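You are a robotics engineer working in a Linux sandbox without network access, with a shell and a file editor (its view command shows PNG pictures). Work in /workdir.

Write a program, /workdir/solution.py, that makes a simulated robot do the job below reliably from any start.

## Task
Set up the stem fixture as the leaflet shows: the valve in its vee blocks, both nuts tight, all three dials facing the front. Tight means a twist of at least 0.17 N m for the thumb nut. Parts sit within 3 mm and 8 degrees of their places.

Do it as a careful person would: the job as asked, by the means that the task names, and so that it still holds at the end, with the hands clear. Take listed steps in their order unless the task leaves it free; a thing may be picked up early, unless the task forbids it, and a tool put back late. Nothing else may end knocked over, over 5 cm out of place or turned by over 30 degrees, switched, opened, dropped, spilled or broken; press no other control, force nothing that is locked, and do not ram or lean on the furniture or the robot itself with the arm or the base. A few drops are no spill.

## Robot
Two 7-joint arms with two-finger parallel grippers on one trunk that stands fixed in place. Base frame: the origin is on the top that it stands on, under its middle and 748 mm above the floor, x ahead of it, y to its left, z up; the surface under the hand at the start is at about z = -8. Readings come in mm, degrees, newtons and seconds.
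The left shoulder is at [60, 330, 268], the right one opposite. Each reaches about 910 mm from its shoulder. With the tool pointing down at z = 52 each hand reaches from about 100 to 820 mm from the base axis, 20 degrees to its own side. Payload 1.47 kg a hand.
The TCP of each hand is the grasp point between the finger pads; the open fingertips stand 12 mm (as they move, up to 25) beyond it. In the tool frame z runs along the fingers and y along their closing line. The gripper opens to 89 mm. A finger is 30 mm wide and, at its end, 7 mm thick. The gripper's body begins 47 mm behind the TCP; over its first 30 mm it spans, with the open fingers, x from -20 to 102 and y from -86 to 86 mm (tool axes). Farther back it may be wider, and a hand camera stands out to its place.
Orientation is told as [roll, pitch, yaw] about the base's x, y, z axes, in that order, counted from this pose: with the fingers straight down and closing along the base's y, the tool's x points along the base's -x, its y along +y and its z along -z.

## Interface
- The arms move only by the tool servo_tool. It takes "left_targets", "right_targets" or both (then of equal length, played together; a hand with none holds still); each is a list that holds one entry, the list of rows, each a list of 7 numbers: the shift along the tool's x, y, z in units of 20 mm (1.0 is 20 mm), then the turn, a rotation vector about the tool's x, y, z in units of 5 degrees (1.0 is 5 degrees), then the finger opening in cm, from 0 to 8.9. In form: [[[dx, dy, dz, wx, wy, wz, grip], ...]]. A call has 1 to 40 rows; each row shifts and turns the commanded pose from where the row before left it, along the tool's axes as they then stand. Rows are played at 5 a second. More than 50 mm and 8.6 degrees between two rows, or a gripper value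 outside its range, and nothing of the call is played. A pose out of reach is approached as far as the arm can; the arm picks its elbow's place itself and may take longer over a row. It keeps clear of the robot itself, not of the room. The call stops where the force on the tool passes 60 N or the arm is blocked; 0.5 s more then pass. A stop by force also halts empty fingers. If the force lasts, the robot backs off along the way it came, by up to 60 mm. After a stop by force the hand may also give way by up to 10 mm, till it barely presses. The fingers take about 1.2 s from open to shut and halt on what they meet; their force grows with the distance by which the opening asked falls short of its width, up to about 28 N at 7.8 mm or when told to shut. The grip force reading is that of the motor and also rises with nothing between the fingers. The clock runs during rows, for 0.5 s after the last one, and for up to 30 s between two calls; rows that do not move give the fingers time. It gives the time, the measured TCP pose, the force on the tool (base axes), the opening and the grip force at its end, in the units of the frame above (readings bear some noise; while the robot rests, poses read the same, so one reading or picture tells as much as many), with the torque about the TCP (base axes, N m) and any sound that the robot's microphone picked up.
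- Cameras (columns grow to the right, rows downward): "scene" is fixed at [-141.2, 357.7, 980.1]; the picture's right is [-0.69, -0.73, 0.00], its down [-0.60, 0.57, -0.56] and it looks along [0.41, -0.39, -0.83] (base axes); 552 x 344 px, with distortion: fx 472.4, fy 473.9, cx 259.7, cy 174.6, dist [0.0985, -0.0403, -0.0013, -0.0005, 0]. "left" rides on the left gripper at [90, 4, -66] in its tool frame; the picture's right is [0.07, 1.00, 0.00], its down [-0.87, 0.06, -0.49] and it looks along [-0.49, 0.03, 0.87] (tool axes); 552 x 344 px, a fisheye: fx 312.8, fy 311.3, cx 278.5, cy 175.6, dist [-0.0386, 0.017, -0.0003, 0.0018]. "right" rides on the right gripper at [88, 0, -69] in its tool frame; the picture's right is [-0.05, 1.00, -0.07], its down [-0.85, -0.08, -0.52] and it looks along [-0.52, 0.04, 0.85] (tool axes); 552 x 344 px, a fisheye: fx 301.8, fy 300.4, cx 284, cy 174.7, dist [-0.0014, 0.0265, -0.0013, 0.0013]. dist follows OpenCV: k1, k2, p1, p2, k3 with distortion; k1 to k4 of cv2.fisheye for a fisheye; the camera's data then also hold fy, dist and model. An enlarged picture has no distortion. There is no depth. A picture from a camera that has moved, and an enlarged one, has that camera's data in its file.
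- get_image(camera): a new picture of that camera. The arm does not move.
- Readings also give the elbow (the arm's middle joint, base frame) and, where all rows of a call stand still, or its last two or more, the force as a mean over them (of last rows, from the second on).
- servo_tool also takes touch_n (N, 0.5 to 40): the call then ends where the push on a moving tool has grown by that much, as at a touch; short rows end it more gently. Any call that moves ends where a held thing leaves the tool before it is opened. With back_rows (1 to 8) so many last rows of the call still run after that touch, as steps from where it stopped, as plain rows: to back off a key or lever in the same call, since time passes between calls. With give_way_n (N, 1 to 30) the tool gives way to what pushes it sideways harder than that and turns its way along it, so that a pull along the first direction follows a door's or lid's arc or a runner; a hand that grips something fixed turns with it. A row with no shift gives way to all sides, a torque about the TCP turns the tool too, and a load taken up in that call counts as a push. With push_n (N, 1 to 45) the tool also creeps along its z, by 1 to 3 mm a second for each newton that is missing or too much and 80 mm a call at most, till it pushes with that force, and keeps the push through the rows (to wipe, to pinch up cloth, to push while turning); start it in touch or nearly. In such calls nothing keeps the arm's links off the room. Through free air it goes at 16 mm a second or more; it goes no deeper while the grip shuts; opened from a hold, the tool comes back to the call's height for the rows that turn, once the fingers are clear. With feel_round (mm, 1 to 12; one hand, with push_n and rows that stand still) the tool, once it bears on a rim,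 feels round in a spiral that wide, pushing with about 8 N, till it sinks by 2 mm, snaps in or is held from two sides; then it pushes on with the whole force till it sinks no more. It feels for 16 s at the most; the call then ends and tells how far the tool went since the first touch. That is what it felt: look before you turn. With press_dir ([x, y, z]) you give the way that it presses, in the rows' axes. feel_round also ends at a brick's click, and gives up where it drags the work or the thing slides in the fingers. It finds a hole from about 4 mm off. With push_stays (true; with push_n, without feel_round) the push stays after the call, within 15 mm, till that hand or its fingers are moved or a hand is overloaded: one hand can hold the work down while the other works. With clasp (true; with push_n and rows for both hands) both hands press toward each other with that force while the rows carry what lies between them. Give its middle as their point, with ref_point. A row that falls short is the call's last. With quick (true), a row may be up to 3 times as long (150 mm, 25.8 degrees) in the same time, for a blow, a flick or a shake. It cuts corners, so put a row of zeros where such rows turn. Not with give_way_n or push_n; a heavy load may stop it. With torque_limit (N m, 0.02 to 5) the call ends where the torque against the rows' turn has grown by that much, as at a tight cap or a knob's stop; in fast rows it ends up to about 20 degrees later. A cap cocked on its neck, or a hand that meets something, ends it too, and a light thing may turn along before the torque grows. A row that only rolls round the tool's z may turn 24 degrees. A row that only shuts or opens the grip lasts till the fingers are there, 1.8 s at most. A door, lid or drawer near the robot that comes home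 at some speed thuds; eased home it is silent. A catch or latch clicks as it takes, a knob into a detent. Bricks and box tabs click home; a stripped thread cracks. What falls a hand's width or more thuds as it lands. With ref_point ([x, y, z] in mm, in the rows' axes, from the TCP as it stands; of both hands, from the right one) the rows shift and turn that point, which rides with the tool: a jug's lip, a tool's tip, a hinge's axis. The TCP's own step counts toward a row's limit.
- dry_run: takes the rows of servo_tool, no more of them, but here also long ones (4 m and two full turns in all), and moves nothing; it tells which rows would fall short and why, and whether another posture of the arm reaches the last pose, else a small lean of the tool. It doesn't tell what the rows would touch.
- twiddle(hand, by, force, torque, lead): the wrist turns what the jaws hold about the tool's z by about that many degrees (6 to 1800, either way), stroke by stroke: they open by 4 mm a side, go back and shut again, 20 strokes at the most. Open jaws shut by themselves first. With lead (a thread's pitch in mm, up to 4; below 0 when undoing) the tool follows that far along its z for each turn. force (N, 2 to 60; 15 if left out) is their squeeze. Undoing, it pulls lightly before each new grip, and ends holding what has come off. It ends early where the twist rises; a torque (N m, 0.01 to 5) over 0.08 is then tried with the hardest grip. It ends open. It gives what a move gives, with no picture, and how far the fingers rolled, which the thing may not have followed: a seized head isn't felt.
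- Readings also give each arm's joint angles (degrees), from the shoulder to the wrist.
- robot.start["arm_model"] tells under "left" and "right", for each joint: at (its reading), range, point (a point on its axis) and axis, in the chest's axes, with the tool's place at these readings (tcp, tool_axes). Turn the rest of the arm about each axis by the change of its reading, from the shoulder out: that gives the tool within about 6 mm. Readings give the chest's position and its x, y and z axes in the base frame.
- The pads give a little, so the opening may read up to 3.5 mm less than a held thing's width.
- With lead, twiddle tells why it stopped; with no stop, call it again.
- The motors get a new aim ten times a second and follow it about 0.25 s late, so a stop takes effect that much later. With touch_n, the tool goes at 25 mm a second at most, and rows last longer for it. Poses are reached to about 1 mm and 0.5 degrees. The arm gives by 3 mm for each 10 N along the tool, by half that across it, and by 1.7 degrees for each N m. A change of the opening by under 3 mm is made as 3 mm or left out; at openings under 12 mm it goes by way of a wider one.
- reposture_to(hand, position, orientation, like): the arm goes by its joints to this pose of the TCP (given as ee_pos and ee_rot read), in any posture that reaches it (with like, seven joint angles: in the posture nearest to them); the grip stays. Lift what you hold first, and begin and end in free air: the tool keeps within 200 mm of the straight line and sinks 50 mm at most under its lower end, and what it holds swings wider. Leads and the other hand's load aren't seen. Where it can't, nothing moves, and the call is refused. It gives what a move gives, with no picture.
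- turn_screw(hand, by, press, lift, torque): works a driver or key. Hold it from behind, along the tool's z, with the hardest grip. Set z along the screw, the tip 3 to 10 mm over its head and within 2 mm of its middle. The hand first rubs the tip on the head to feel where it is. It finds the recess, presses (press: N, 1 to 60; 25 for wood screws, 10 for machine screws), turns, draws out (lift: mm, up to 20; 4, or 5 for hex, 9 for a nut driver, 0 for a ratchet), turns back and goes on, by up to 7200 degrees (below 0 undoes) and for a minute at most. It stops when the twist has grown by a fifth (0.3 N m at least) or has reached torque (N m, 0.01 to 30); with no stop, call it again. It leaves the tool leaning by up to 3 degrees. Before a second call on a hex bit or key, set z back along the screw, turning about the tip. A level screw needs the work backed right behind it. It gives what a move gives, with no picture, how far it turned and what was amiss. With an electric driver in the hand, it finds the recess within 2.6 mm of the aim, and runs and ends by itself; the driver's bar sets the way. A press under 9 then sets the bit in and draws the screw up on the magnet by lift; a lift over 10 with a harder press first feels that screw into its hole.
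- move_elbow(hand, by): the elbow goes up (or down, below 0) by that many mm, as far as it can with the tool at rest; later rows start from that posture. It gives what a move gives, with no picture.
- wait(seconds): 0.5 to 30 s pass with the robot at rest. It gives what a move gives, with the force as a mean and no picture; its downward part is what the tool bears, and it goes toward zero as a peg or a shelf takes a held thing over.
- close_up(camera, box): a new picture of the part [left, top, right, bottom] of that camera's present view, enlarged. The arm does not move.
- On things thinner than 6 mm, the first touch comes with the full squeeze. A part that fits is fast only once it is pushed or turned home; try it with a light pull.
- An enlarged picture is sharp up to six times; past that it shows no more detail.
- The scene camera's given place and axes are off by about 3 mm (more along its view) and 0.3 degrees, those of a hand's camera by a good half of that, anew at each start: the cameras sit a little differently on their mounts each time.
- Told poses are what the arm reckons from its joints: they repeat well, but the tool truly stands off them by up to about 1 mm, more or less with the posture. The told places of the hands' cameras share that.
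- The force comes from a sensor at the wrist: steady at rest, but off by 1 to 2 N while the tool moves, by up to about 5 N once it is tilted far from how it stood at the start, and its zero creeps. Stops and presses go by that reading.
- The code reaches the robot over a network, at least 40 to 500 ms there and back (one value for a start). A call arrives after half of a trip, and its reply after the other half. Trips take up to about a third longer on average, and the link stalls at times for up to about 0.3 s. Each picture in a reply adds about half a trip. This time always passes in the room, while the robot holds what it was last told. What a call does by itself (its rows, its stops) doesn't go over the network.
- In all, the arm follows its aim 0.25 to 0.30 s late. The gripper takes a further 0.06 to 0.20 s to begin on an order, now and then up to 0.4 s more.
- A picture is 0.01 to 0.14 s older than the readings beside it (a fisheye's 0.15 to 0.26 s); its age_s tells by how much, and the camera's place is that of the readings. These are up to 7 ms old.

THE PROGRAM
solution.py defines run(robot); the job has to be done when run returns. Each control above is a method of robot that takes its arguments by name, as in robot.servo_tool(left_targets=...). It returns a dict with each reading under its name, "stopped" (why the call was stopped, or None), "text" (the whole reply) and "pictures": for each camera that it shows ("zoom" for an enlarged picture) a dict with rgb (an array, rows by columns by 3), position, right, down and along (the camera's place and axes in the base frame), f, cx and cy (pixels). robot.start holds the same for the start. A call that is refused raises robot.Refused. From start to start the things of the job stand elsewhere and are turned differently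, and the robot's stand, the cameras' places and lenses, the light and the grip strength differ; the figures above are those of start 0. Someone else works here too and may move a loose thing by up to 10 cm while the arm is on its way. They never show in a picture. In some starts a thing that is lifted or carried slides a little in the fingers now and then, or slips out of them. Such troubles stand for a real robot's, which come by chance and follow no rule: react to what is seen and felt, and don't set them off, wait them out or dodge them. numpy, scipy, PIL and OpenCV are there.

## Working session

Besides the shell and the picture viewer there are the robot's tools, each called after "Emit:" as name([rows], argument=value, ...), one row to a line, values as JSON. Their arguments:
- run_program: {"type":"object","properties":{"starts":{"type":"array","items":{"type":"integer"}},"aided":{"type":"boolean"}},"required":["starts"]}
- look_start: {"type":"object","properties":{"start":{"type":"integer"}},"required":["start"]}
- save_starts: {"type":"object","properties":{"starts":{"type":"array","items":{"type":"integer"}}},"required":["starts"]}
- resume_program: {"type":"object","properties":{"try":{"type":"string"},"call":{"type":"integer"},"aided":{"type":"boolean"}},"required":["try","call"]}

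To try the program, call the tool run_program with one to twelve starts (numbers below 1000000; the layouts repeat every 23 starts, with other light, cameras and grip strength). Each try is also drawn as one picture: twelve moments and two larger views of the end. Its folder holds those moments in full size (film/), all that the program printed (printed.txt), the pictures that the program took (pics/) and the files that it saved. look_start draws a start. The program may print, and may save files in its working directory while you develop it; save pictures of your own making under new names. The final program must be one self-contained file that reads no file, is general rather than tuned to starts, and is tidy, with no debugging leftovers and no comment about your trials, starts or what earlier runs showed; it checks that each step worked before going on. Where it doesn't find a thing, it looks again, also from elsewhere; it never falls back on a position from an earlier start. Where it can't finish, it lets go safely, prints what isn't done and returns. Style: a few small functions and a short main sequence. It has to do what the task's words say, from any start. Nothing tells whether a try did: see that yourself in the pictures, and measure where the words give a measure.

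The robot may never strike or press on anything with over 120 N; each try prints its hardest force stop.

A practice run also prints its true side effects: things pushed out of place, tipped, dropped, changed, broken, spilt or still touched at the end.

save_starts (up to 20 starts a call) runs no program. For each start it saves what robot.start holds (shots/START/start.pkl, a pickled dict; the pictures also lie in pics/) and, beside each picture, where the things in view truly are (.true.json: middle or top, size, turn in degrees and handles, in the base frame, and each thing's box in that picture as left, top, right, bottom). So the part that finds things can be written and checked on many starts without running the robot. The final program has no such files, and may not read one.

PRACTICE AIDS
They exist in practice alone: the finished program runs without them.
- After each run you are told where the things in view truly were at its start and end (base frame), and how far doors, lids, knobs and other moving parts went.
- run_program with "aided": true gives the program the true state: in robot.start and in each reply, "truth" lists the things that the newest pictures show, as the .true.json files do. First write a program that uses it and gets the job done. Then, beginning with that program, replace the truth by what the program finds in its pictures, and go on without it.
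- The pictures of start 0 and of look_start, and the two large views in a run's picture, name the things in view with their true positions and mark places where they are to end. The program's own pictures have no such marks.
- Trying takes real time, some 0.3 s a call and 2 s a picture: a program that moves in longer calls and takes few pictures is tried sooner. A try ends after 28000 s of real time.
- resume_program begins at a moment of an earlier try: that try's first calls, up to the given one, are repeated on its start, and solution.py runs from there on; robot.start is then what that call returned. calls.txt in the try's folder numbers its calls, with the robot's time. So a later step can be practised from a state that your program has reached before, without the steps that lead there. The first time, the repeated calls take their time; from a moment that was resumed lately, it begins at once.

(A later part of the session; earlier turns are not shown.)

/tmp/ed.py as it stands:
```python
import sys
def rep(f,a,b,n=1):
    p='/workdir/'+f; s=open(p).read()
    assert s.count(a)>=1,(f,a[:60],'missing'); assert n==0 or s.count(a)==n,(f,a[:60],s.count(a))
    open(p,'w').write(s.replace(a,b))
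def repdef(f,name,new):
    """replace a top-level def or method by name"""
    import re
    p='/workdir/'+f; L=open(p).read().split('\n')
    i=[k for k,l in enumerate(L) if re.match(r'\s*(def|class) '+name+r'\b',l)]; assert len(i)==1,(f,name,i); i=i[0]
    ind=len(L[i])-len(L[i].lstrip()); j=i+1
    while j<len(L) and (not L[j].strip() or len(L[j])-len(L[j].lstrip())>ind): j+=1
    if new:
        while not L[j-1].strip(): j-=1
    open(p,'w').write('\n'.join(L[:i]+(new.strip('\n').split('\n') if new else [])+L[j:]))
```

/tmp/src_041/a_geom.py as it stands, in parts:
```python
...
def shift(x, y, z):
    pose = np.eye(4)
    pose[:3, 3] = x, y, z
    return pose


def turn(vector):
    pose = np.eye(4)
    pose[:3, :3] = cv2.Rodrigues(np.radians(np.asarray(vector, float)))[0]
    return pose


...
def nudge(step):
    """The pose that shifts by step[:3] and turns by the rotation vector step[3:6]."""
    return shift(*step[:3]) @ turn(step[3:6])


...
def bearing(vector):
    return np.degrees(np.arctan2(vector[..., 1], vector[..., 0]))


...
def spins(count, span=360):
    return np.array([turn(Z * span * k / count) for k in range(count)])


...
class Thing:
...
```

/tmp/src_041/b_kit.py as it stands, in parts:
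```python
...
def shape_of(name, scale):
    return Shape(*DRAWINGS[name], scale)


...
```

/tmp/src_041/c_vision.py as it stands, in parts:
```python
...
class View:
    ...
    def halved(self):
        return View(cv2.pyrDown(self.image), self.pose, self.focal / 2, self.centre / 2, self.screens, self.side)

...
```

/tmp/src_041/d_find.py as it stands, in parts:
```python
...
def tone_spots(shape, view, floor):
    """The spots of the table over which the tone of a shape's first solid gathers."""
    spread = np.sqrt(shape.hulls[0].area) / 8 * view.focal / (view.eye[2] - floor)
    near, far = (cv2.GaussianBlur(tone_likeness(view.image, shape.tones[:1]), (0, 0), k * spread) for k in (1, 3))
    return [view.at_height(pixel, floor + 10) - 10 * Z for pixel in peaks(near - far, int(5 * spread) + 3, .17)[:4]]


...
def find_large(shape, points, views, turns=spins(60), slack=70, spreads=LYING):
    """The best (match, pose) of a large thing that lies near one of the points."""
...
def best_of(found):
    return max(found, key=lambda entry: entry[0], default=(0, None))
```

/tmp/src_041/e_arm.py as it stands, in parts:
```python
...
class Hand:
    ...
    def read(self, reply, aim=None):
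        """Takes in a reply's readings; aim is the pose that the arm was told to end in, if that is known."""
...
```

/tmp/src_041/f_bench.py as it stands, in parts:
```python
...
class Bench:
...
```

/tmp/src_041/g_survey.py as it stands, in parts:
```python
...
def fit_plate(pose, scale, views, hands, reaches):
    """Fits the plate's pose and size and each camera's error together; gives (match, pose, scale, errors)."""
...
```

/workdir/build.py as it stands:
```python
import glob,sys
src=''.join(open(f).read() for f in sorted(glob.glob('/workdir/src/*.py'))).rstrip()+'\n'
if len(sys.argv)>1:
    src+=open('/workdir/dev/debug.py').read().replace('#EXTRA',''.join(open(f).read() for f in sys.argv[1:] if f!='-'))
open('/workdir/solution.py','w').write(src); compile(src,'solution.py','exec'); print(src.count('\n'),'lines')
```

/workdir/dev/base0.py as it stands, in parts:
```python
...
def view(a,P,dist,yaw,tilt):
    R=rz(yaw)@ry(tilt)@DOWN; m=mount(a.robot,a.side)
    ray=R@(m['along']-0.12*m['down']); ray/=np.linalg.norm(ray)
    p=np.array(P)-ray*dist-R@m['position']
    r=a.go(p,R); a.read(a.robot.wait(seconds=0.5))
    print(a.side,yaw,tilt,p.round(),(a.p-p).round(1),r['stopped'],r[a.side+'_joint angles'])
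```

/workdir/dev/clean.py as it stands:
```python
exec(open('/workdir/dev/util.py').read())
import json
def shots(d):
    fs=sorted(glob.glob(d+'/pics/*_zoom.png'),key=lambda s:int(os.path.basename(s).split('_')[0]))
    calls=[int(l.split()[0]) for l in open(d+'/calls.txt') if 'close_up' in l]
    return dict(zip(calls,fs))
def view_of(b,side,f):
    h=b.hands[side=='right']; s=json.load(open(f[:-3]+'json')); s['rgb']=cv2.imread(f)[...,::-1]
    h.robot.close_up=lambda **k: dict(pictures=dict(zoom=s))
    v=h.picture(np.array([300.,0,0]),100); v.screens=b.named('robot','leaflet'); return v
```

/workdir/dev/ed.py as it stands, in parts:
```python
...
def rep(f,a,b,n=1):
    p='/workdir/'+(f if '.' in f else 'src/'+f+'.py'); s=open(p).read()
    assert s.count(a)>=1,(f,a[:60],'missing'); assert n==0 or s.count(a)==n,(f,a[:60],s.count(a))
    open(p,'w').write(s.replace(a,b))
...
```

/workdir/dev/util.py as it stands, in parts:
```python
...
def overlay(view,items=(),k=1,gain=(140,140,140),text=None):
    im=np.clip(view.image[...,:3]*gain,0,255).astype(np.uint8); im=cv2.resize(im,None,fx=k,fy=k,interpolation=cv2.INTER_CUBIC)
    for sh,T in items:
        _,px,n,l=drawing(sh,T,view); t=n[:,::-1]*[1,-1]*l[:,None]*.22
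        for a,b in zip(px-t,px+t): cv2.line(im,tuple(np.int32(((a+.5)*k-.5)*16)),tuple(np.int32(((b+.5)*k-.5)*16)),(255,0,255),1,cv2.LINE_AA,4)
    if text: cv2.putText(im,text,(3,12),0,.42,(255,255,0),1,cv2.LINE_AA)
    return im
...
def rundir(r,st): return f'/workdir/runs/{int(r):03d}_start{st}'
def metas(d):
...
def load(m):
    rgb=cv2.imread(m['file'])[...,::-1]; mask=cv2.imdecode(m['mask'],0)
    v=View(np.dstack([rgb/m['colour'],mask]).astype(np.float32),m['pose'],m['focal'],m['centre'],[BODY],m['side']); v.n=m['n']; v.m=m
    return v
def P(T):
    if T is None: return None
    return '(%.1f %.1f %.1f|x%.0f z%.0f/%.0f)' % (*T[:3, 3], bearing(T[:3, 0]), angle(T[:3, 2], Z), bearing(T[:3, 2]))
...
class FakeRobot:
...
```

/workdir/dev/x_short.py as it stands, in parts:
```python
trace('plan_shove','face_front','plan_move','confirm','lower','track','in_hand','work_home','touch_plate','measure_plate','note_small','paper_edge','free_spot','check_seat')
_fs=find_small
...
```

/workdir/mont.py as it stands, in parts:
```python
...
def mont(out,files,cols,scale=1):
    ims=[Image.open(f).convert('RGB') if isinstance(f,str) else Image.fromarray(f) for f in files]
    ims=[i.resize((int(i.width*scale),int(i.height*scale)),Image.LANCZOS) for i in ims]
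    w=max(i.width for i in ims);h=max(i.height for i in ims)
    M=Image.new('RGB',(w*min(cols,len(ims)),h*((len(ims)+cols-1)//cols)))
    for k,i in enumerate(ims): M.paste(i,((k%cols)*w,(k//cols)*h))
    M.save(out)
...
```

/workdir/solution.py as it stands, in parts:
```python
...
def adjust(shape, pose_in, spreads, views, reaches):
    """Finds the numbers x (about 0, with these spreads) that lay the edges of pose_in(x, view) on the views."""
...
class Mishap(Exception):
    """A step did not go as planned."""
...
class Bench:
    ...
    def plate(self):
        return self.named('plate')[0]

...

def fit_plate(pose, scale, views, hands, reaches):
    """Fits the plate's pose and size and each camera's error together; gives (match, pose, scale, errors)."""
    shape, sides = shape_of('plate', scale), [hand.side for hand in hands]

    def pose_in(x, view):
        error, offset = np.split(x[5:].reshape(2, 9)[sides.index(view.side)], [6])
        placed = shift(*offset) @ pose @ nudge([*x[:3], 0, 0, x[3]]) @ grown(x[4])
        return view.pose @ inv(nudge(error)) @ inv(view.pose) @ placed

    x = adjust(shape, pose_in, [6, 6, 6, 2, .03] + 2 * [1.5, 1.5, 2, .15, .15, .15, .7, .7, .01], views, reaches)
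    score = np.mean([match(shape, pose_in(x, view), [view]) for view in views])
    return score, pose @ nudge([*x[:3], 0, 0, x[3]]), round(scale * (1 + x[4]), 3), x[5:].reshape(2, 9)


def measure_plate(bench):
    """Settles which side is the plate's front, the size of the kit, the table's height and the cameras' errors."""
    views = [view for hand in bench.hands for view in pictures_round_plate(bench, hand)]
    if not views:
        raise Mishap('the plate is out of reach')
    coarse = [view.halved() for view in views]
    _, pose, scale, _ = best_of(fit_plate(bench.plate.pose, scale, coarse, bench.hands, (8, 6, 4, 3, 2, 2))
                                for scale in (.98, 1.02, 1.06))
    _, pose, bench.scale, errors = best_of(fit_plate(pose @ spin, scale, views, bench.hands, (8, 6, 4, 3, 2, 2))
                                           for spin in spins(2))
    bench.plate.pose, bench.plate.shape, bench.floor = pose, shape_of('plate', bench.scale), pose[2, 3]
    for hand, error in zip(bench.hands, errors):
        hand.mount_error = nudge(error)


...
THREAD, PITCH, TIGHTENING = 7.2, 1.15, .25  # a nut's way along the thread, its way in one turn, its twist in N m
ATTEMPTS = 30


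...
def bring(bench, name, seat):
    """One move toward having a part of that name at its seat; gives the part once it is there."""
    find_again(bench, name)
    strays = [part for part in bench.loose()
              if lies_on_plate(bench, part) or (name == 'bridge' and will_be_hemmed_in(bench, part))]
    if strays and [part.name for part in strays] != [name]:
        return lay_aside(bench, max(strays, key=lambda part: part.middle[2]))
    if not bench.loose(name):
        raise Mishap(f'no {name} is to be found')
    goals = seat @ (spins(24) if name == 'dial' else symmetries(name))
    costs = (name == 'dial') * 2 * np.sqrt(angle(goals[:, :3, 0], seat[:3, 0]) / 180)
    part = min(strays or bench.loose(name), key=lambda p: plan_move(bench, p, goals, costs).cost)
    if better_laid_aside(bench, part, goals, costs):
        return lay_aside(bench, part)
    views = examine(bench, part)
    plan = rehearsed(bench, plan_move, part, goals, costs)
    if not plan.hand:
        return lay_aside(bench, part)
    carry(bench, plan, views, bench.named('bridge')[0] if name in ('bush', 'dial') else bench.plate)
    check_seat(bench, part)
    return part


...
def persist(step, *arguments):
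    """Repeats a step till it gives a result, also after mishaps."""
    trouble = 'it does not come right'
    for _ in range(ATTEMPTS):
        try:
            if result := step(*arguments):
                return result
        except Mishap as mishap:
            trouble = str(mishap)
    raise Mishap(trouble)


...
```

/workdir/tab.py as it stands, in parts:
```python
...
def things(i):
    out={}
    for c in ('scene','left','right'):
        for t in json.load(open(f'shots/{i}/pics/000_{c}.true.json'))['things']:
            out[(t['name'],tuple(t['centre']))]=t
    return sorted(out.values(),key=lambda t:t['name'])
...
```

```bash
cd /workdir && sed -n 140,280p src/e_arm.py; cat > /tmp/r1006.py <<'EOF'
exec(open('/workdir/dev/clean.py').read())
d=rundir(42,1006); S=shots(d)
ms=metas(rundir(43,1006)); print(ms[0].keys())
print({k:v for k,v in ms[12].items() if k not in('mask','things','truth')})
EOF
python3 /tmp/r1006.py; ls runs/042_start1006 | head; ls runs/042_start1006/pics | head
```

```text
    def settle(self):
        if not self.still:
            self.read(self.robot.wait(seconds=.5), self.aim)
            self.still = True

    def grip(self, opening):
        self.opening = opening
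        self.play([self.aim])

    def reposture(self, pose, like):
        """Goes by the joints to a pose, in the posture nearest to these joint angles."""
        place, tilt = pose[:3, 3].tolist(), Rotation.from_matrix((pose @ DOWN)[:3, :3]).as_euler('xyz', degrees=True).tolist()
        with suppress(self.robot.Refused):
            self.read(self.robot.reposture_to(hand=self.side, position=place, orientation=tilt, like=list(map(float, like))))

    def mind_elbow(self):
        """Brings the elbow back up if it has sagged; beside a wall, tucks that of an outstretched arm inward."""
        reach = apply(self.pose, WRIST) - self.shoulder
        normal = np.cross(reach, self.reply[f'{self.side}_elbow'] - self.shoulder)
        if self.cramped and self.joints[1] > 35:
            if self.joints[2] > -TUCK:
                self.reposture(self.pose, self.joints + np.array([.4, 0, -1, 0, 1, 0, 0]) * (self.joints[2] + TUCK + 15))
        elif angle(normal, np.cross(reach, Z)) > (5 if self.cramped and normal[2] * self.outward > 0 else 32):
            with suppress(self.robot.Refused):
                self.read(self.robot.move_elbow(hand=self.side, by=300), self.aim)

    def reaches(self, poses):
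        """Asks the robot whether the arm can follow these poses from where it is."""
        chosen = np.unique(np.linspace(0, len(poses) - 1, 40).round().astype(int))
        try:
            reply = self.robot.dry_run(**{f'{self.side}_targets': [self.rows(np.array(poses)[chosen])]})
        except self.robot.Refused:
            return False
        return 'every row is in reach' in reply['text']

    def skin(self, narrow, wide):
        return np.vstack([fingers(round(narrow), round(wide)).skin, self.body.skin])

    def posture(self, poses):
        """Bearing from the shoulder, lean from straight down and wrist roll (0: camera outward) of tool poses."""
        heading = bearing(poses[:, :3, 3] - 200 * poses[:, :3, 2] - self.shoulder)
        local = Rotation.from_euler('z', -heading, degrees=True).as_matrix() @ poses[:, :3, :3]
        lean = unit(np.cross(-Z, local[:, :, 2])) * angle(-Z, local[:, :, 2])[:, None]
        return heading, lean, bearing(Rotation.from_rotvec(-lean, degrees=True).apply(local[:, :, 0].copy()))

    def elbow_room(self, poses):
        """For tool poses: how far the arm is stretched, and how far its bowed forearm stays from the obstacles."""
        wrist, ahead = apply_each(poses, WRIST) - self.shoulder, poses[:, :3, 2]
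        reach = wrist + WRIST_OFFSET * unit(np.cross(np.cross(wrist, ahead), ahead))
        length, aside = norm(reach, axis=1, keepdims=True), unit(np.cross(Z, wrist))
        along = np.clip((length ** 2 + UPPER_ARM ** 2 - FOREARM ** 2) / (2 * length), -UPPER_ARM, UPPER_ARM)
        up, out = np.cross(unit(reach), aside), self.outward * aside
        tuck = np.radians(TUCK) * self.cramped * ramp(length, 520, 580)
        elbow = unit(reach) * along + unit(up - tuck * out) * np.sqrt(UPPER_ARM ** 2 - along ** 2)
        forearm = [wrist, reach] + [elbow + t * (reach - elbow) + 65 * unit(out + tuck * up) for t in (0, .3, .6)]
        gaps = [thing.shape.outside(apply(inv(thing.pose), self.shoulder + points))
                for thing in self.obstacles for points in forearm]
        return length[:, 0], np.min([np.full(len(poses), 500.), *gaps], 0)

    def strain(self, poses):
        """A cost for each tool pose that grows toward the arm's limits and near poses that gave trouble."""
        _, lean, roll = self.posture(poses)
        wrist, (stretch, room) = apply_each(poses, WRIST), self.elbow_room(poses)
        tilt, out = norm(lean, axis=1), norm((wrist - self.shoulder)[:, :2], axis=1)
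        to_other = norm(([wrist, poses[:, :3, 3]] - self.shoulder * [1, -1, 1])[..., :2], axis=2).min(0)
        cost = (stretch / 1350 + 3 * ramp(stretch, 570, 650) + 3 * ramp(out, 260, 130) + 3 * ramp(to_other, 280, 170)
                + (tilt / 50) ** 2 + .3 * (tilt > 3) + (roll / 200) ** 2 + 2 * ramp(abs(roll) + abs(lean[:, 0]), 140, 200)
                + 3 * ramp(room, 90, 50))
        trouble = sum(2 * np.exp(-(((poses - snag) / [.7, .7, .35, 70]) ** 2).sum((1, 2)))
                      + .8 * np.exp(-(norm(wrist - apply(snag, WRIST), axis=1) / 60) ** 2) for snag in self.snags)
        barred = (stretch > 650) | (stretch < 112) | (out < 120 + 90 * self.cramped) | (tilt > 68) | (room < 50)
        return np.where(barred | (trouble > 10), np.inf, cost + trouble)

    def arc(self, start, roll, goal, bulge):
        """Closely spaced poses that swing round the shoulder from start to goal, farther out by bulge midway."""
        ends = np.array([start, goal])
        headings, leans, rolls = self.posture(ends)
        rolls[0] += 360 * round((roll - rolls[0]) / 360)
        offsets = ends[:, :3, 3] - self.shoulder
        ends = np.c_[headings, leans, rolls, bearing(offsets), norm(offsets[:, :2], axis=1), offsets[:, 2], [0, np.pi]]
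        count = int(max(distance(start, goal) / 30, norm(np.diff(leans, axis=0)) / 5, np.ptp(headings + rolls) / 6.5)) + 1
        return np.array([shift(*self.shoulder + apply(turn(v[5] * Z), [v[6] + bulge * np.sin(v[8]), 0, v[7]]))
                         @ turn(v[0] * Z) @ turn(v[1:4]) @ turn((v[4] + 180) * Z) @ DOWN
                         for v in np.linspace(*ends, 3 * count + 1)])

    def route(self, start, roll, goal, relief, skin):
        """Poses that lead from above start to above goal over everything, with room for the elbow, or None."""
        found = []
        for bulge in (0, 50, 100, 150) if self.cramped else (0,):
            poses = relief.lifted_over(self.arc(start, roll, goal, bulge), skin)[::3]
            if poses[:, 2, 3].max() < max(560, start[2, 3], goal[2, 3]) + 1:
                stretch, room = self.elbow_room(poses)
                overstretched = stretch.max() > max(570, stretch[0], stretch[-1]) + 10
                found.append((min(room.min(), 90) - bulge * (.05 + overstretched), list(poses)))
        return best_of(found)[1]

    def follow(self, poses):
        """Moves along the poses, and backs off if the arm runs into something."""
        steps = [self.aim] + [pose for a, b in zip([self.aim] + poses, poses) for pose in between(a, b, 46)]
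        if not self.play(steps[1:]):
            trouble = self.reply['stopped'] or 'the arm fell short'
            if not self.reply['stopped']:
                self.snags.append(poses[-1])
            elif 'blocked' in trouble:
                self.snags.append(self.pose)
                self.move(steps[max(0, np.argmin([distance(step, self.pose) for step in steps]) - 2)])
            raise Mishap(trouble)

    def picture(self, point, radius):
        """An enlarged picture of the ball about a point, in multiples of the table's colour, without the fingers."""
        local = apply(inv(self.pose @ self.mount), point)
        middle = [self.lens['cx'], self.lens['cy']] + unit(local[:2]) * np.radians(angle(local, Z)) * self.lens['f']
        half, size = max(22, self.lens['f'] * np.arctan(radius / norm(local))), np.array(self.lens['rgb'].shape[1::-1])
        window = np.r_[np.clip(middle - half, 0, size - 40), np.clip(middle + half, 40, size)]
        shot = self.robot.close_up(camera=self.side, box=window.astype(int).tolist())['pictures']['zoom']
        view = View(None, camera_pose(shot) @ self.mount_error, shot['f'], (shot['cx'], shot['cy']), side=self.side)
        tool = camera_pose(shot) @ inv(self.mount)
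        apart = round(self.width) + 9 * (self.opening == 0)
        own = fingers(apart, apart).solids + self.body.solids[:1]
        free = covered(view, [apply(tool, solid) for solid in own], shot['rgb'].shape[:2], 3) == 0
        if self.table_colour is None:
            self.table_colour = commonest_colour(sample(shot['rgb'], view.project(NEAR_TABLE)))
        view.image = np.dstack([shot['rgb'] / self.table_colour, free]).astype(np.float32)
        return view


def camera_pose(shot):
    axes = Rotation.from_matrix(np.c_[shot['right'], shot['down'], shot['along']])
    return shift(*shot['position']) @ turn(axes.as_rotvec(degrees=True))


def commonest_colour(colours):
    logs = np.log(colours[colours.min(1) > 30] + 1.)
    hues = logs[:, [0, 2]] - logs[:, [1]]
    alike = norm(hues - hues[::60, None], axis=2) < .06
    return np.exp(np.median(logs[alike[alike.sum(1).argmax()]], 0))


dict_keys(['n', 'call', 'side', 'pose', 'focal', 'centre', 'colour', 'mask', 'tool', 'width', 'mount', 'mount_error', 'point', 'radius', 'truth', 'floor', 'scale', 'caller', 'things', 'file'])
{'n': 12, 'call': 67, 'side': 'right', 'pose': array([[  -0.42,   -0.89,   -0.18,  361.35],
       [  -0.91,    0.4 ,    0.11, -137.07],
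       [  -0.02,    0.21,   -0.98,  442.33],
       [   0.  ,    0.  ,    0.  ,    1.  ]]), 'focal': 450.6, 'centre': array([260.3, 369. ]), 'colour': array([ 81. , 100.5,  85. ]), 'tool': array([[   0.88,   -0.34,    0.32,  307.8 ],
       [  -0.32,   -0.94,   -0.12, -119.7 ],
       [   0.34,   -0.  ,   -0.94,  353.8 ],
       [   0.  ,    0.  ,    0.  ,    1.  ]]), 'width': 88.9, 'mount': array([[ -0.09,  -0.85,  -0.52,  85.3 ],
       [  1.  ,  -0.07,  -0.04,  -0.6 ],
       [ -0.  ,  -0.52,   0.85, -64.  ],
       [  0.  ,   0.  ,   0.  ,   1.  ]]), 'mount_error': array([[ 1.  , -0.  ,  0.  , -1.11],
       [ 0.  ,  1.  ,  0.  ,  2.45],
       [-0.  , -0.  ,  1.  ,  1.32],
       [ 0.  ,  0.  ,  0.  ,  1.  ]]), 'point': array([ 361.85, -138.12,   -6.39]), 'radius': 240, 'floor': np.float64(-6.385325884062236), 'scale': np.float64(1.008), 'caller': 'survey/find_tray/look/picture', 'file': '/workdir/runs/043_start1006/pics/084_zoom.png'}
calls.txt
film
film.png
pics
printed.txt
solution.py
000_left.json
000_left.png
000_right.json
000_right.png
000_scene.json
000_scene.png
017_zoom.json
017_zoom.png
019_zoom.json
019_zoom.png
```

Emit:
save_starts(starts=[1006])

```text
shots/1006: start.pkl, pics/000_scene.true.json, pics/000_right.true.json, pics/000_left.true.json
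```

```bash
cd /workdir && cat > /tmp/r1006.py <<'EOF'
exec(open('/workdir/dev/clean.py').read())
class R2:
    Refused=KeyError
    def __init__(s): s.start=pickle.load(open('/workdir/shots/1006/start.pkl','rb'))
d=rundir(42,1006); S=shots(d)
b=Bench(R2())
v14=view_of(b,'left',S[14]); v16=view_of(b,'right',S[16])
print([h.table_colour for h in b.hands])
shape=shape_of('plate',1.02); views=[v14,v16]
score,pose=find_large(shape,[p for v in views for p in tone_spots(shape,v,b.floor)],views)
print(score,P(pose))
b.things.append(Thing('plate',shape,pose,True))
vs=[view_of(b,'left',S[c]) for c in (32,36,40,44)]+[view_of(b,'right',S[c]) for c in (51,55,59,63)]
coarse=[v.halved() for v in vs]
res=[fit_plate(pose,s,coarse,b.hands,(8,6,4,3,2,2)) for s in (.98,1.02,1.06)]
for r in res: print(r[0],P(r[1]),r[2],r[3].round(2).tolist())
_,p,s,_=best_of(res)
res2=[fit_plate(p@spin,s,vs,b.hands,(8,6,4,3,2,2)) for spin in spins(2)]
for r in res2: print(r[0],P(r[1]),r[2],r[3].round(2).tolist())
for t in json.load(open('shots/1006/pics/000_scene.true.json')):
    if 'plate' in t['name'] or 'fixture' in t['name']: print(t)
EOF
python3 /tmp/r1006.py
```

```text
[array([ 93., 110.,  92.]), array([ 81., 101.,  85.])]
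0.5065718135200996 (312.7 56.6 -13.5|x94 z0/-41)
0.4420454325424201 (313.2 51.6 -5.1|x94 z0/-41) 0.979 [[1.42, -0.94, 0.16, 0.06, 0.07, 0.01, 0.24, -0.34, 0.0], [-1.19, 1.94, 2.02, -0.14, -0.04, -0.02, -0.23, 0.27, -0.0]]
0.4147903177449979 (313.1 52.2 -8.5|x94 z0/-41) 0.999 [[1.5, -2.09, -0.81, 0.09, 0.05, 0.01, 0.29, -0.06, 0.0], [-1.38, 1.07, 0.23, -0.09, -0.06, -0.05, -0.29, 0.0, -0.0]]
0.3850572146039983 (312.9 52.4 -12.8|x95 z0/-41) 1.051 [[-0.03, -2.18, 1.59, 0.05, 0.01, 0.02, 0.61, 0.1, 0.0], [-1.45, 0.75, -3.24, -0.07, -0.05, -0.05, -0.6, -0.16, -0.0]]
0.3907040826149277 (313.4 50.9 -4.1|x94 z0/-41) 0.977 [[0.82, -0.76, 0.97, 0.01, 0.11, -0.08, 0.23, 0.08, 0.0], [-1.09, 2.38, 0.86, -0.17, 0.05, -0.07, -0.23, -0.09, -0.0]]
0.3944717012012766 (313.4 50.6 -4.5|x-85 z0/-41) 0.98 [[0.95, -0.61, 1.12, 0.06, 0.09, -0.11, 0.13, 0.01, 0.0], [-0.86, 2.41, 0.91, -0.14, 0.0, -0.06, -0.12, -0.03, -0.0]]Traceback (most recent call last):
  File "/tmp/r1006.py", line 21, in <module>
    if 'plate' in t['name'] or 'fixture' in t['name']: print(t)
                  ~^^^^^^^^
TypeError: string indices must be integers, not 'str'
```

```bash
cd /workdir && cat >> /tmp/r1006.py <<'EOF'
EOF
sed -i '/^for t in json.load/,$d' /tmp/r1006.py && cat >> /tmp/r1006.py <<'EOF'
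import time
good=shift(313.5,48.4,-6.4)@turn(-86*Z)
t=time.time(); r=fit_plate(good,1.008,vs,b.hands,(8,6,4,3,2,2)); print('good',r[0],P(r[1]),r[2],r[3].round(2).tolist(),time.time()-t)
t=time.time(); r=fit_plate(good@turn(180*Z),1.008,vs,b.hands,(8,6,4,3,2,2)); print('flip',r[0],P(r[1]),r[2],time.time()-t)
t=time.time(); r=fit_plate(good,1.008,coarse,b.hands,(8,6,4,3,2,2)); print('goodc',r[0],P(r[1]),r[2],time.time()-t)
q=[v.halved() for v in coarse]
for s in (.98,1.02,1.06):
    t=time.time(); r=fit_plate(pose,s,q,b.hands,(8,6,4,3,2,2)); print('quarter',r[0],P(r[1]),r[2],time.time()-t)
    r=fit_plate(r[1],r[2],coarse,b.hands,(8,6,4,3,2,2)); print('   half',r[0],P(r[1]),r[2])
print([v.image.shape for v in vs], vs[0].focal)
bad=res2[1]
ims=[overlay(v,[(shape_of('plate',bad[2]),bad[1])]) for v in vs[:2]+vs[4:6]]+[overlay(v,[(shape,pose)]) for v in views]
cv2.imwrite('pics/v.png',mont(ims,3)[...,::-1])
EOF
python3 /tmp/r1006.py | tail -12; cat mont.py
```

```text
0.3907040826149277 (313.4 50.9 -4.1|x94 z0/-41) 0.977 [[0.82, -0.76, 0.97, 0.01, 0.11, -0.08, 0.23, 0.08, 0.0], [-1.09, 2.38, 0.86, -0.17, 0.05, -0.07, -0.23, -0.09, -0.0]]
0.3944717012012766 (313.4 50.6 -4.5|x-85 z0/-41) 0.98 [[0.95, -0.61, 1.12, 0.06, 0.09, -0.11, 0.13, 0.01, 0.0], [-0.86, 2.41, 0.91, -0.14, 0.0, -0.06, -0.12, -0.03, -0.0]]
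good 0.5527025081538252 (313.5 48.5 -6.7|x-86 z0/0) 1.008 [[1.32, -0.8, 1.06, -0.02, 0.08, -0.01, 0.21, 0.08, 0.0], [-1.24, 2.69, 0.93, -0.1, 0.06, -0.08, -0.21, -0.08, -0.0]] 0.3842313289642334
flip 0.5040966545544064 (313.3 48.6 -7.0|x94 z0/0) 1.008 0.34318017959594727
goodc 0.5474500972587342 (313.4 48.6 -6.8|x-86 z0/0) 1.008 0.35698938369750977
quarter 0.5240769882408569 (313.5 49.1 -7.0|x94 z0/-41) 1.003 0.3707706928253174
   half 0.46303069663592133 (313.4 48.8 -8.0|x94 z0/-41) 1.008
quarter 0.5262021967165403 (313.5 49.0 -7.6|x94 z0/-41) 1.007 0.32962751388549805
   half 0.4809749478011336 (313.3 48.8 -7.5|x94 z0/-41) 1.008
quarter 0.526336981194738 (313.5 48.9 -8.1|x94 z0/-41) 1.01 0.33249354362487793
   half 0.4794104104579188 (313.3 48.8 -7.5|x94 z0/-41) 1.008
[(552, 552, 4), (552, 552, 4), (552, 552, 4), (552, 552, 4), (552, 552, 4), (552, 552, 4), (552, 552, 4), (552, 552, 4)] 402.0
import sys
from PIL import Image
def mont(out,files,cols,scale=1):
    ims=[Image.open(f).convert('RGB') if isinstance(f,str) else Image.fromarray(f) for f in files]
    ims=[i.resize((int(i.width*scale),int(i.height*scale)),Image.LANCZOS) for i in ims]
    w=max(i.width for i in ims);h=max(i.height for i in ims)
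    M=Image.new('RGB',(w*min(cols,len(ims)),h*((len(ims)+cols-1)//cols)))
    for k,i in enumerate(ims): M.paste(i,((k%cols)*w,(k//cols)*h))
    M.save(out)
if __name__=='__main__':
    mont('pics/v.png',sys.argv[3:],int(sys.argv[1]),float(sys.argv[2]))Traceback (most recent call last):
  File "/tmp/r1006.py", line 32, in <module>
    cv2.imwrite('pics/v.png',mont(ims,3)[...,::-1])
                             ~~~~^^^^^^^
TypeError: mont() missing 1 required positional argument: 'cols'
```

```bash
cd /workdir && nproc && cat > /tmp/basin.py <<'EOF'
exec(open('/workdir/dev/util.py').read())
from multiprocessing import Pool
cv2.setNumThreads(1)
RE=(8,6,4,3,2,2)
def old(pose,vs,hands):
    c=[v.halved() for v in vs]
    _,p,s,_=best_of(fit_plate(pose,s,c,hands,RE) for s in (.98,1.02,1.06))
    return best_of(fit_plate(p@sp,s,vs,hands,RE) for sp in spins(2))
def new(pose,vs,hands):
    c=[v.halved() for v in vs]; q=[v.halved() for v in c]
    rough=[fit_plate(pose@shift(x,0,0),s,q,hands,RE) for x,s in product((-12,0,12),(.98,1.05))]
    _,p,s,_=best_of(fit_plate(p,s,c,hands,RE) for _,p,s,_ in rough)
    return best_of(fit_plate(p@sp,s,vs,hands,RE) for sp in spins(2))
def job(d):
    ms=metas(d); pm=[m for m in ms if 'measure_plate' in m['caller']]
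    after=ms[ms.index(pm[-1])+1] if False else [m for m in ms if m['n']>pm[-1]['n']][0]
    ref=[T for n,T,f in after['things'] if n=='plate'][0]; sc=after['scale']
    coarse=[T for n,T,f in pm[0]['things'] if n=='plate'][0]
    vs=[load(m) for m in pm]; b=Bench(FakeRobot()); rng=np.random.default_rng(1)
    out=f"{os.path.basename(d):14s} n{len(vs)} sc{sc} coarse-off {(inv(ref)@coarse)[:3,3].round(1)}"
    for k in range(3):
        st=coarse if k==0 else ref@nudge([rng.choice([-1,1])*rng.uniform(6,18),rng.uniform(-6,6),rng.uniform(-11,11),0,0,rng.uniform(-2,2)+180*(k%2)])
        for f in (old,new):
            r=f(st,vs,b.hands); e=inv(ref)@r[1]
            bad=norm(e[:3,3])>.8 or abs(r[2]-sc)>.004 or abs(bearing(e[:,0]))>1
            out+=f" {f.__name__[0]}{r[0]:.2f}{'!' if bad else ' '}"
        out+='|'
    return out
ds=sorted(glob.glob('runs/04[01]_start*'))
with Pool(4) as p:
    for o in p.imap(job,ds): print(o,flush=True)
EOF
time python3 /tmp/basin.py
```

```text
2
040_start614   n8 sc1.064 coarse-off [ 5.1 -0.2  3.6] o0.65  n0.65 | o0.45! n0.65 | o0.41! n0.65 |
040_start615   n8 sc1.008 coarse-off [ 0.2  0.  -2.4] o0.61  n0.61 | o0.37! n0.61 | o0.49! n0.61 |
040_start616   n8 sc0.99 coarse-off [-2.8 -1.1 -6.6] o0.59  n0.59 | o0.31! n0.59 | o0.39! n0.59 |
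040_start617   n8 sc1.051 coarse-off [-1.6 -0.4  3.2] o0.59  n0.59 | o0.46! n0.59 | o0.39! n0.59 |
040_start618   n8 sc1.023 coarse-off [1.9 1.7 4.2] o0.66  n0.66 | o0.46! n0.66 | o0.47! n0.66 |
040_start619   n8 sc1.025 coarse-off [ 0.8 -1.  -2.5] o0.60  n0.60 | o0.37! n0.60 | o0.46! n0.60 |
040_start620   n8 sc1.0 coarse-off [-2.2 -0.8 -1.4] o0.61  n0.61 | o0.39! n0.61 | o0.50! n0.61 |
040_start621   n8 sc0.997 coarse-off [-1.3  1.9 -1.6] o0.56  n0.56 | o0.32! n0.56 | o0.43! n0.56 |
040_start622   n8 sc0.998 coarse-off [-2.9  1.   2. ] o0.67  n0.67 | o0.41! n0.67 | o0.46! n0.67 |
040_start623   n8 sc1.05 coarse-off [-0.6 -1.4 -1.3] o0.51  n0.51 | o0.39! n0.51 | o0.44! n0.51 |
040_start624   n8 sc0.999 coarse-off [-3.2 -2.1 -3.5] o0.65  n0.65 | o0.34! n0.65 | o0.45! n0.65 |
040_start625   n8 sc1.003 coarse-off [-2.7  0.8 -1.8] o0.56  n0.56 | o0.33! n0.56 | o0.55  n0.56 |
041_start626   n8 sc0.994 coarse-off [ 1.3 -0.7 -3.9] o0.60  n0.61 | o0.34! n0.61 | o0.39! n0.61 |
041_start627   n8 sc0.988 coarse-off [-3.6 -2.  -5.4] o0.60  n0.60 | o0.34! n0.60 | o0.38! n0.60 |
041_start628   n8 sc1.055 coarse-off [-5.6  0.3  1.9] o0.59  n0.59 | o0.31! n0.59 | o0.39! n0.59 |
041_start630   n8 sc1.05 coarse-off [-3.  -2.3 -2.9] o0.61  n0.61 | o0.39! n0.61 | o0.39! n0.61 |
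041_start631   n8 sc1.026 coarse-off [-1.3 -0.9  3.9] o0.62  n0.62 | o0.38! n0.62 | o0.46! n0.62 |
041_start632   n8 sc0.986 coarse-off [ 0.   2.4 -0. ] o0.64  n0.64 | o0.42! n0.64 | o0.64  n0.64 |
041_start633   n8 sc0.994 coarse-off [ 1.3 -2.2 -3.3] o0.58  n0.58 | o0.37! n0.58 | o0.36! n0.58 |
041_start634   n8 sc1.014 coarse-off [-1.8 -0.8  3. ] o0.63  n0.63 | o0.39! n0.63 | o0.53! n0.63 |
041_start635   n8 sc1.009 coarse-off [ 1.7 -0.9  1.1] o0.58  n0.58 | o0.34! n0.58 | o0.34! n0.58 |
041_start636   n8 sc0.992 coarse-off [0.8 2.6 2.3] o0.61  n0.61 | o0.43! n0.61 | o0.56! n0.61 |
real	7m11.193s
user	14m9.833s
sys	0m0.970s
```

```bash
cd /workdir && cat dev/ed.py && cat > /tmp/e.py <<'EOF'
exec(open('/workdir/dev/ed.py').read())
rep('g_survey','''    coarse = [view.halved() for view in views]
    _, pose, scale, _ = best_of(fit_plate(bench.plate.pose, scale, coarse, bench.hands, (8, 6, 4, 3, 2, 2))
                                for scale in (.98, 1.02, 1.06))
    _, pose, bench.scale, errors = best_of(fit_plate(pose @ spin, scale, views, bench.hands, (8, 6, 4, 3, 2, 2))
                                           for spin in spins(2))
''','''    halves = [view.halved() for view in views]
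    quarters = [view.halved() for view in halves]
    rough = [fit_plate(bench.plate.pose @ shift(x, 0, 0), scale, quarters, bench.hands)
             for x, scale in product((-12, 0, 12), (.98, 1.05))]
    _, pose, scale, _ = best_of(fit_plate(pose, scale, halves, bench.hands) for _, pose, scale, _ in rough)
    _, pose, bench.scale, errors = best_of(fit_plate(pose @ spin, scale, views, bench.hands) for spin in spins(2))
''')
rep('g_survey','def fit_plate(pose, scale, views, hands, reaches):','def fit_plate(pose, scale, views, hands):')
rep('g_survey','''    x = adjust(shape, pose_in, [6, 6, 6, 2, .03] + 2 * [1.5, 1.5, 2, .15, .15, .15, .7, .7, .01], views, reaches)
''','''    spreads = [6, 6, 6, 2, .03] + 2 * [1.5, 1.5, 2, .15, .15, .15, .7, .7, .01]
    x = adjust(shape, pose_in, spreads, views, (8, 6, 4, 3, 2, 2))
''')
rep('j_job','''ATTEMPTS = 30
''','''ATTEMPTS, SEARCHES = 30, 6


class Missing(Mishap):
    """The whole bench was searched in vain."""
''')
rep('j_job',"raise Mishap(f'no {name} is to be found')","raise Missing(f'no {name} is to be found')")
rep('j_job','''    trouble = 'it does not come right'
    for _ in range(ATTEMPTS):
        try:
            if result := step(*arguments):
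                return result
        except Mishap as mishap:
            trouble = str(mishap)
    raise Mishap(trouble)
''','''    troubles = [Mishap('it does not come right')]
    for _ in range(ATTEMPTS):
        try:
            if result := step(*arguments):
                return result
        except Mishap as mishap:
            troubles.append(mishap)
        if sum(isinstance(trouble, Missing) for trouble in troubles) == SEARCHES:
            break
    raise troubles[-1]
''')
EOF
python3 /tmp/e.py && grep -c "is to be found" runs/0[34]*/log.txt 2>/dev/null | grep -v ':0' ; python3 build.py && python3 -m pyflakes solution.py; diff /tmp/solution_042.py solution.py; ls resume.txt 2>/dev/null
```

```text
import sys
def rep(f,a,b,n=1):
    p='/workdir/'+(f if '.' in f else 'src/'+f+'.py'); s=open(p).read()
    assert s.count(a)>=1,(f,a[:60],'missing'); assert n==0 or s.count(a)==n,(f,a[:60],s.count(a))
    open(p,'w').write(s.replace(a,b))
def repdef(f,name,new):
    """replace a top-level def or method by name"""
    import re
    p='/workdir/'+(f if '.' in f else 'src/'+f+'.py'); L=open(p).read().split('\n')
    i=[k for k,l in enumerate(L) if re.match(r'\s*(def|class) '+name+r'\b',l)]; assert len(i)==1,(f,name,i); i=i[0]
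    ind=len(L[i])-len(L[i].lstrip()); j=i+1
    while j<len(L) and (not L[j].strip() or len(L[j])-len(L[j].lstrip())>ind): j+=1
    if new:
        while not L[j-1].strip(): j-=1
    open(p,'w').write('\n'.join(L[:i]+(new.strip('\n').split('\n') if new else [])+L[j:]))
runs/033_start243/log.txt:13
runs/036_start600/log.txt:8
1978 lines
1164c1164
< def fit_plate(pose, scale, views, hands, reaches):
---
> def fit_plate(pose, scale, views, hands):
1173c1173,1174
<     x = adjust(shape, pose_in, [6, 6, 6, 2, .03] + 2 * [1.5, 1.5, 2, .15, .15, .15, .7, .7, .01], views, reaches)
---
>     spreads = [6, 6, 6, 2, .03] + 2 * [1.5, 1.5, 2, .15, .15, .15, .7, .7, .01]
>     x = adjust(shape, pose_in, spreads, views, (8, 6, 4, 3, 2, 2))
1183,1187c1184,1189
<     coarse = [view.halved() for view in views]
<     _, pose, scale, _ = best_of(fit_plate(bench.plate.pose, scale, coarse, bench.hands, (8, 6, 4, 3, 2, 2))
<                                 for scale in (.98, 1.02, 1.06))
<     _, pose, bench.scale, errors = best_of(fit_plate(pose @ spin, scale, views, bench.hands, (8, 6, 4, 3, 2, 2))
<                                            for spin in spins(2))
---
>     halves = [view.halved() for view in views]
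>     quarters = [view.halved() for view in halves]
>     rough = [fit_plate(bench.plate.pose @ shift(x, 0, 0), scale, quarters, bench.hands)
>              for x, scale in product((-12, 0, 12), (.98, 1.05))]
>     _, pose, scale, _ = best_of(fit_plate(pose, scale, halves, bench.hands) for _, pose, scale, _ in rough)
>     _, pose, bench.scale, errors = best_of(fit_plate(pose @ spin, scale, views, bench.hands) for spin in spins(2))
1790c1792,1796
< ATTEMPTS = 30
---
> ATTEMPTS, SEARCHES = 30, 6
> 
> 
> class Missing(Mishap):
>     """The whole bench was searched in vain."""
1903c1909
<         raise Mishap(f'no {name} is to be found')
---
>         raise Missing(f'no {name} is to be found')
1929c1935
<     trouble = 'it does not come right'
---
>     troubles = [Mishap('it does not come right')]
1935,1936c1941,1944
<             trouble = str(mishap)
<     raise Mishap(trouble)
---
>             troubles.append(mishap)
>         if sum(isinstance(trouble, Missing) for trouble in troubles) == SEARCHES:
>             break
>     raise troubles[-1]
resume.txt
python3.13: No module named pyflakes
```

```bash
cd /workdir && grep "is to be found" runs/036_start600/log.txt | cut -c1-120; tail -3 runs/036_start600/log.txt | cut -c1-200;  grep "is to be found" runs/033_start243/log.txt | cut -c1-120 | head -14; tail -3 runs/033_start243/log.txt | cut -c1-200; cp solution.py /tmp/solution_044.py; rm -rf /tmp/src_044; cp -r src /tmp/src_044
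```

```text
[756 t1296 c185] MISHAP no end stop is to be found
[959 t1684 c277] MISHAP no end stop is to be found
[1171 t2078 c366] MISHAP no end stop is to be found
[1375 t2454 c427] MISHAP no end stop is to be found
[1579 t2816 c497] MISHAP no end stop is to be found
[1793 t3213 c571] MISHAP no end stop is to be found
[1981 t3567 c662] MISHAP no end stop is to be found
[2166 t3901 c729] MISHAP no end stop is to be found
[2330 t4194 c798]   . r move_elbow {'by': 300} [ -35.8 -294.2  338.1] [  0  20 180] F [-0.2 -0.9 -0.2] w 88.0 J [ 74 -89  30 137  13 126  83] right hand out of reach, approached as far as the arm can:
[2332 t4200 c798]   . r 25  [ 158.8 -602.8  327.6] [   0    0 -170] F [ 0.2 -0.6 -0.1] w 88.0 J [ 31 -83 -40 126 -49 123 -16] 
[2332 t4200 c798]     err [-0.6 -0.3 -0.4]
[750 t1220 c227] MISHAP no pillar is to be found
[887 t1447 c280] MISHAP no pillar is to be found
[1046 t1704 c344] MISHAP no pillar is to be found
[1200 t1966 c414] MISHAP no pillar is to be found
[1335 t2191 c477] MISHAP no pillar is to be found
[1485 t2451 c547] MISHAP no pillar is to be found
[1625 t2682 c607] MISHAP no pillar is to be found
[1776 t2945 c670] MISHAP no pillar is to be found
[1903 t3176 c724] MISHAP no pillar is to be found
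[2037 t3419 c792] MISHAP no pillar is to be found
[2180 t3662 c851] MISHAP no pillar is to be found
[2322 t3898 c910] MISHAP no pillar is to be found
[2476 t4178 c991] MISHAP no pillar is to be found
[2490 t4199 c1003] note_small [ v901 [ 327.  -239.2   11. ] 0.50] -> 0.11 cpu 1.8
[2492 t4209 c1003]   . l 23  [364.9 521.4 332.2] [   0   20 -160] F [-1.4 -0.4  0.7] w 88.0 J [ -9 -42 -20 140 -13  61  -2] 
[2492 t4209 c1003]     err [ 0.7 -0.5  0.8]
```

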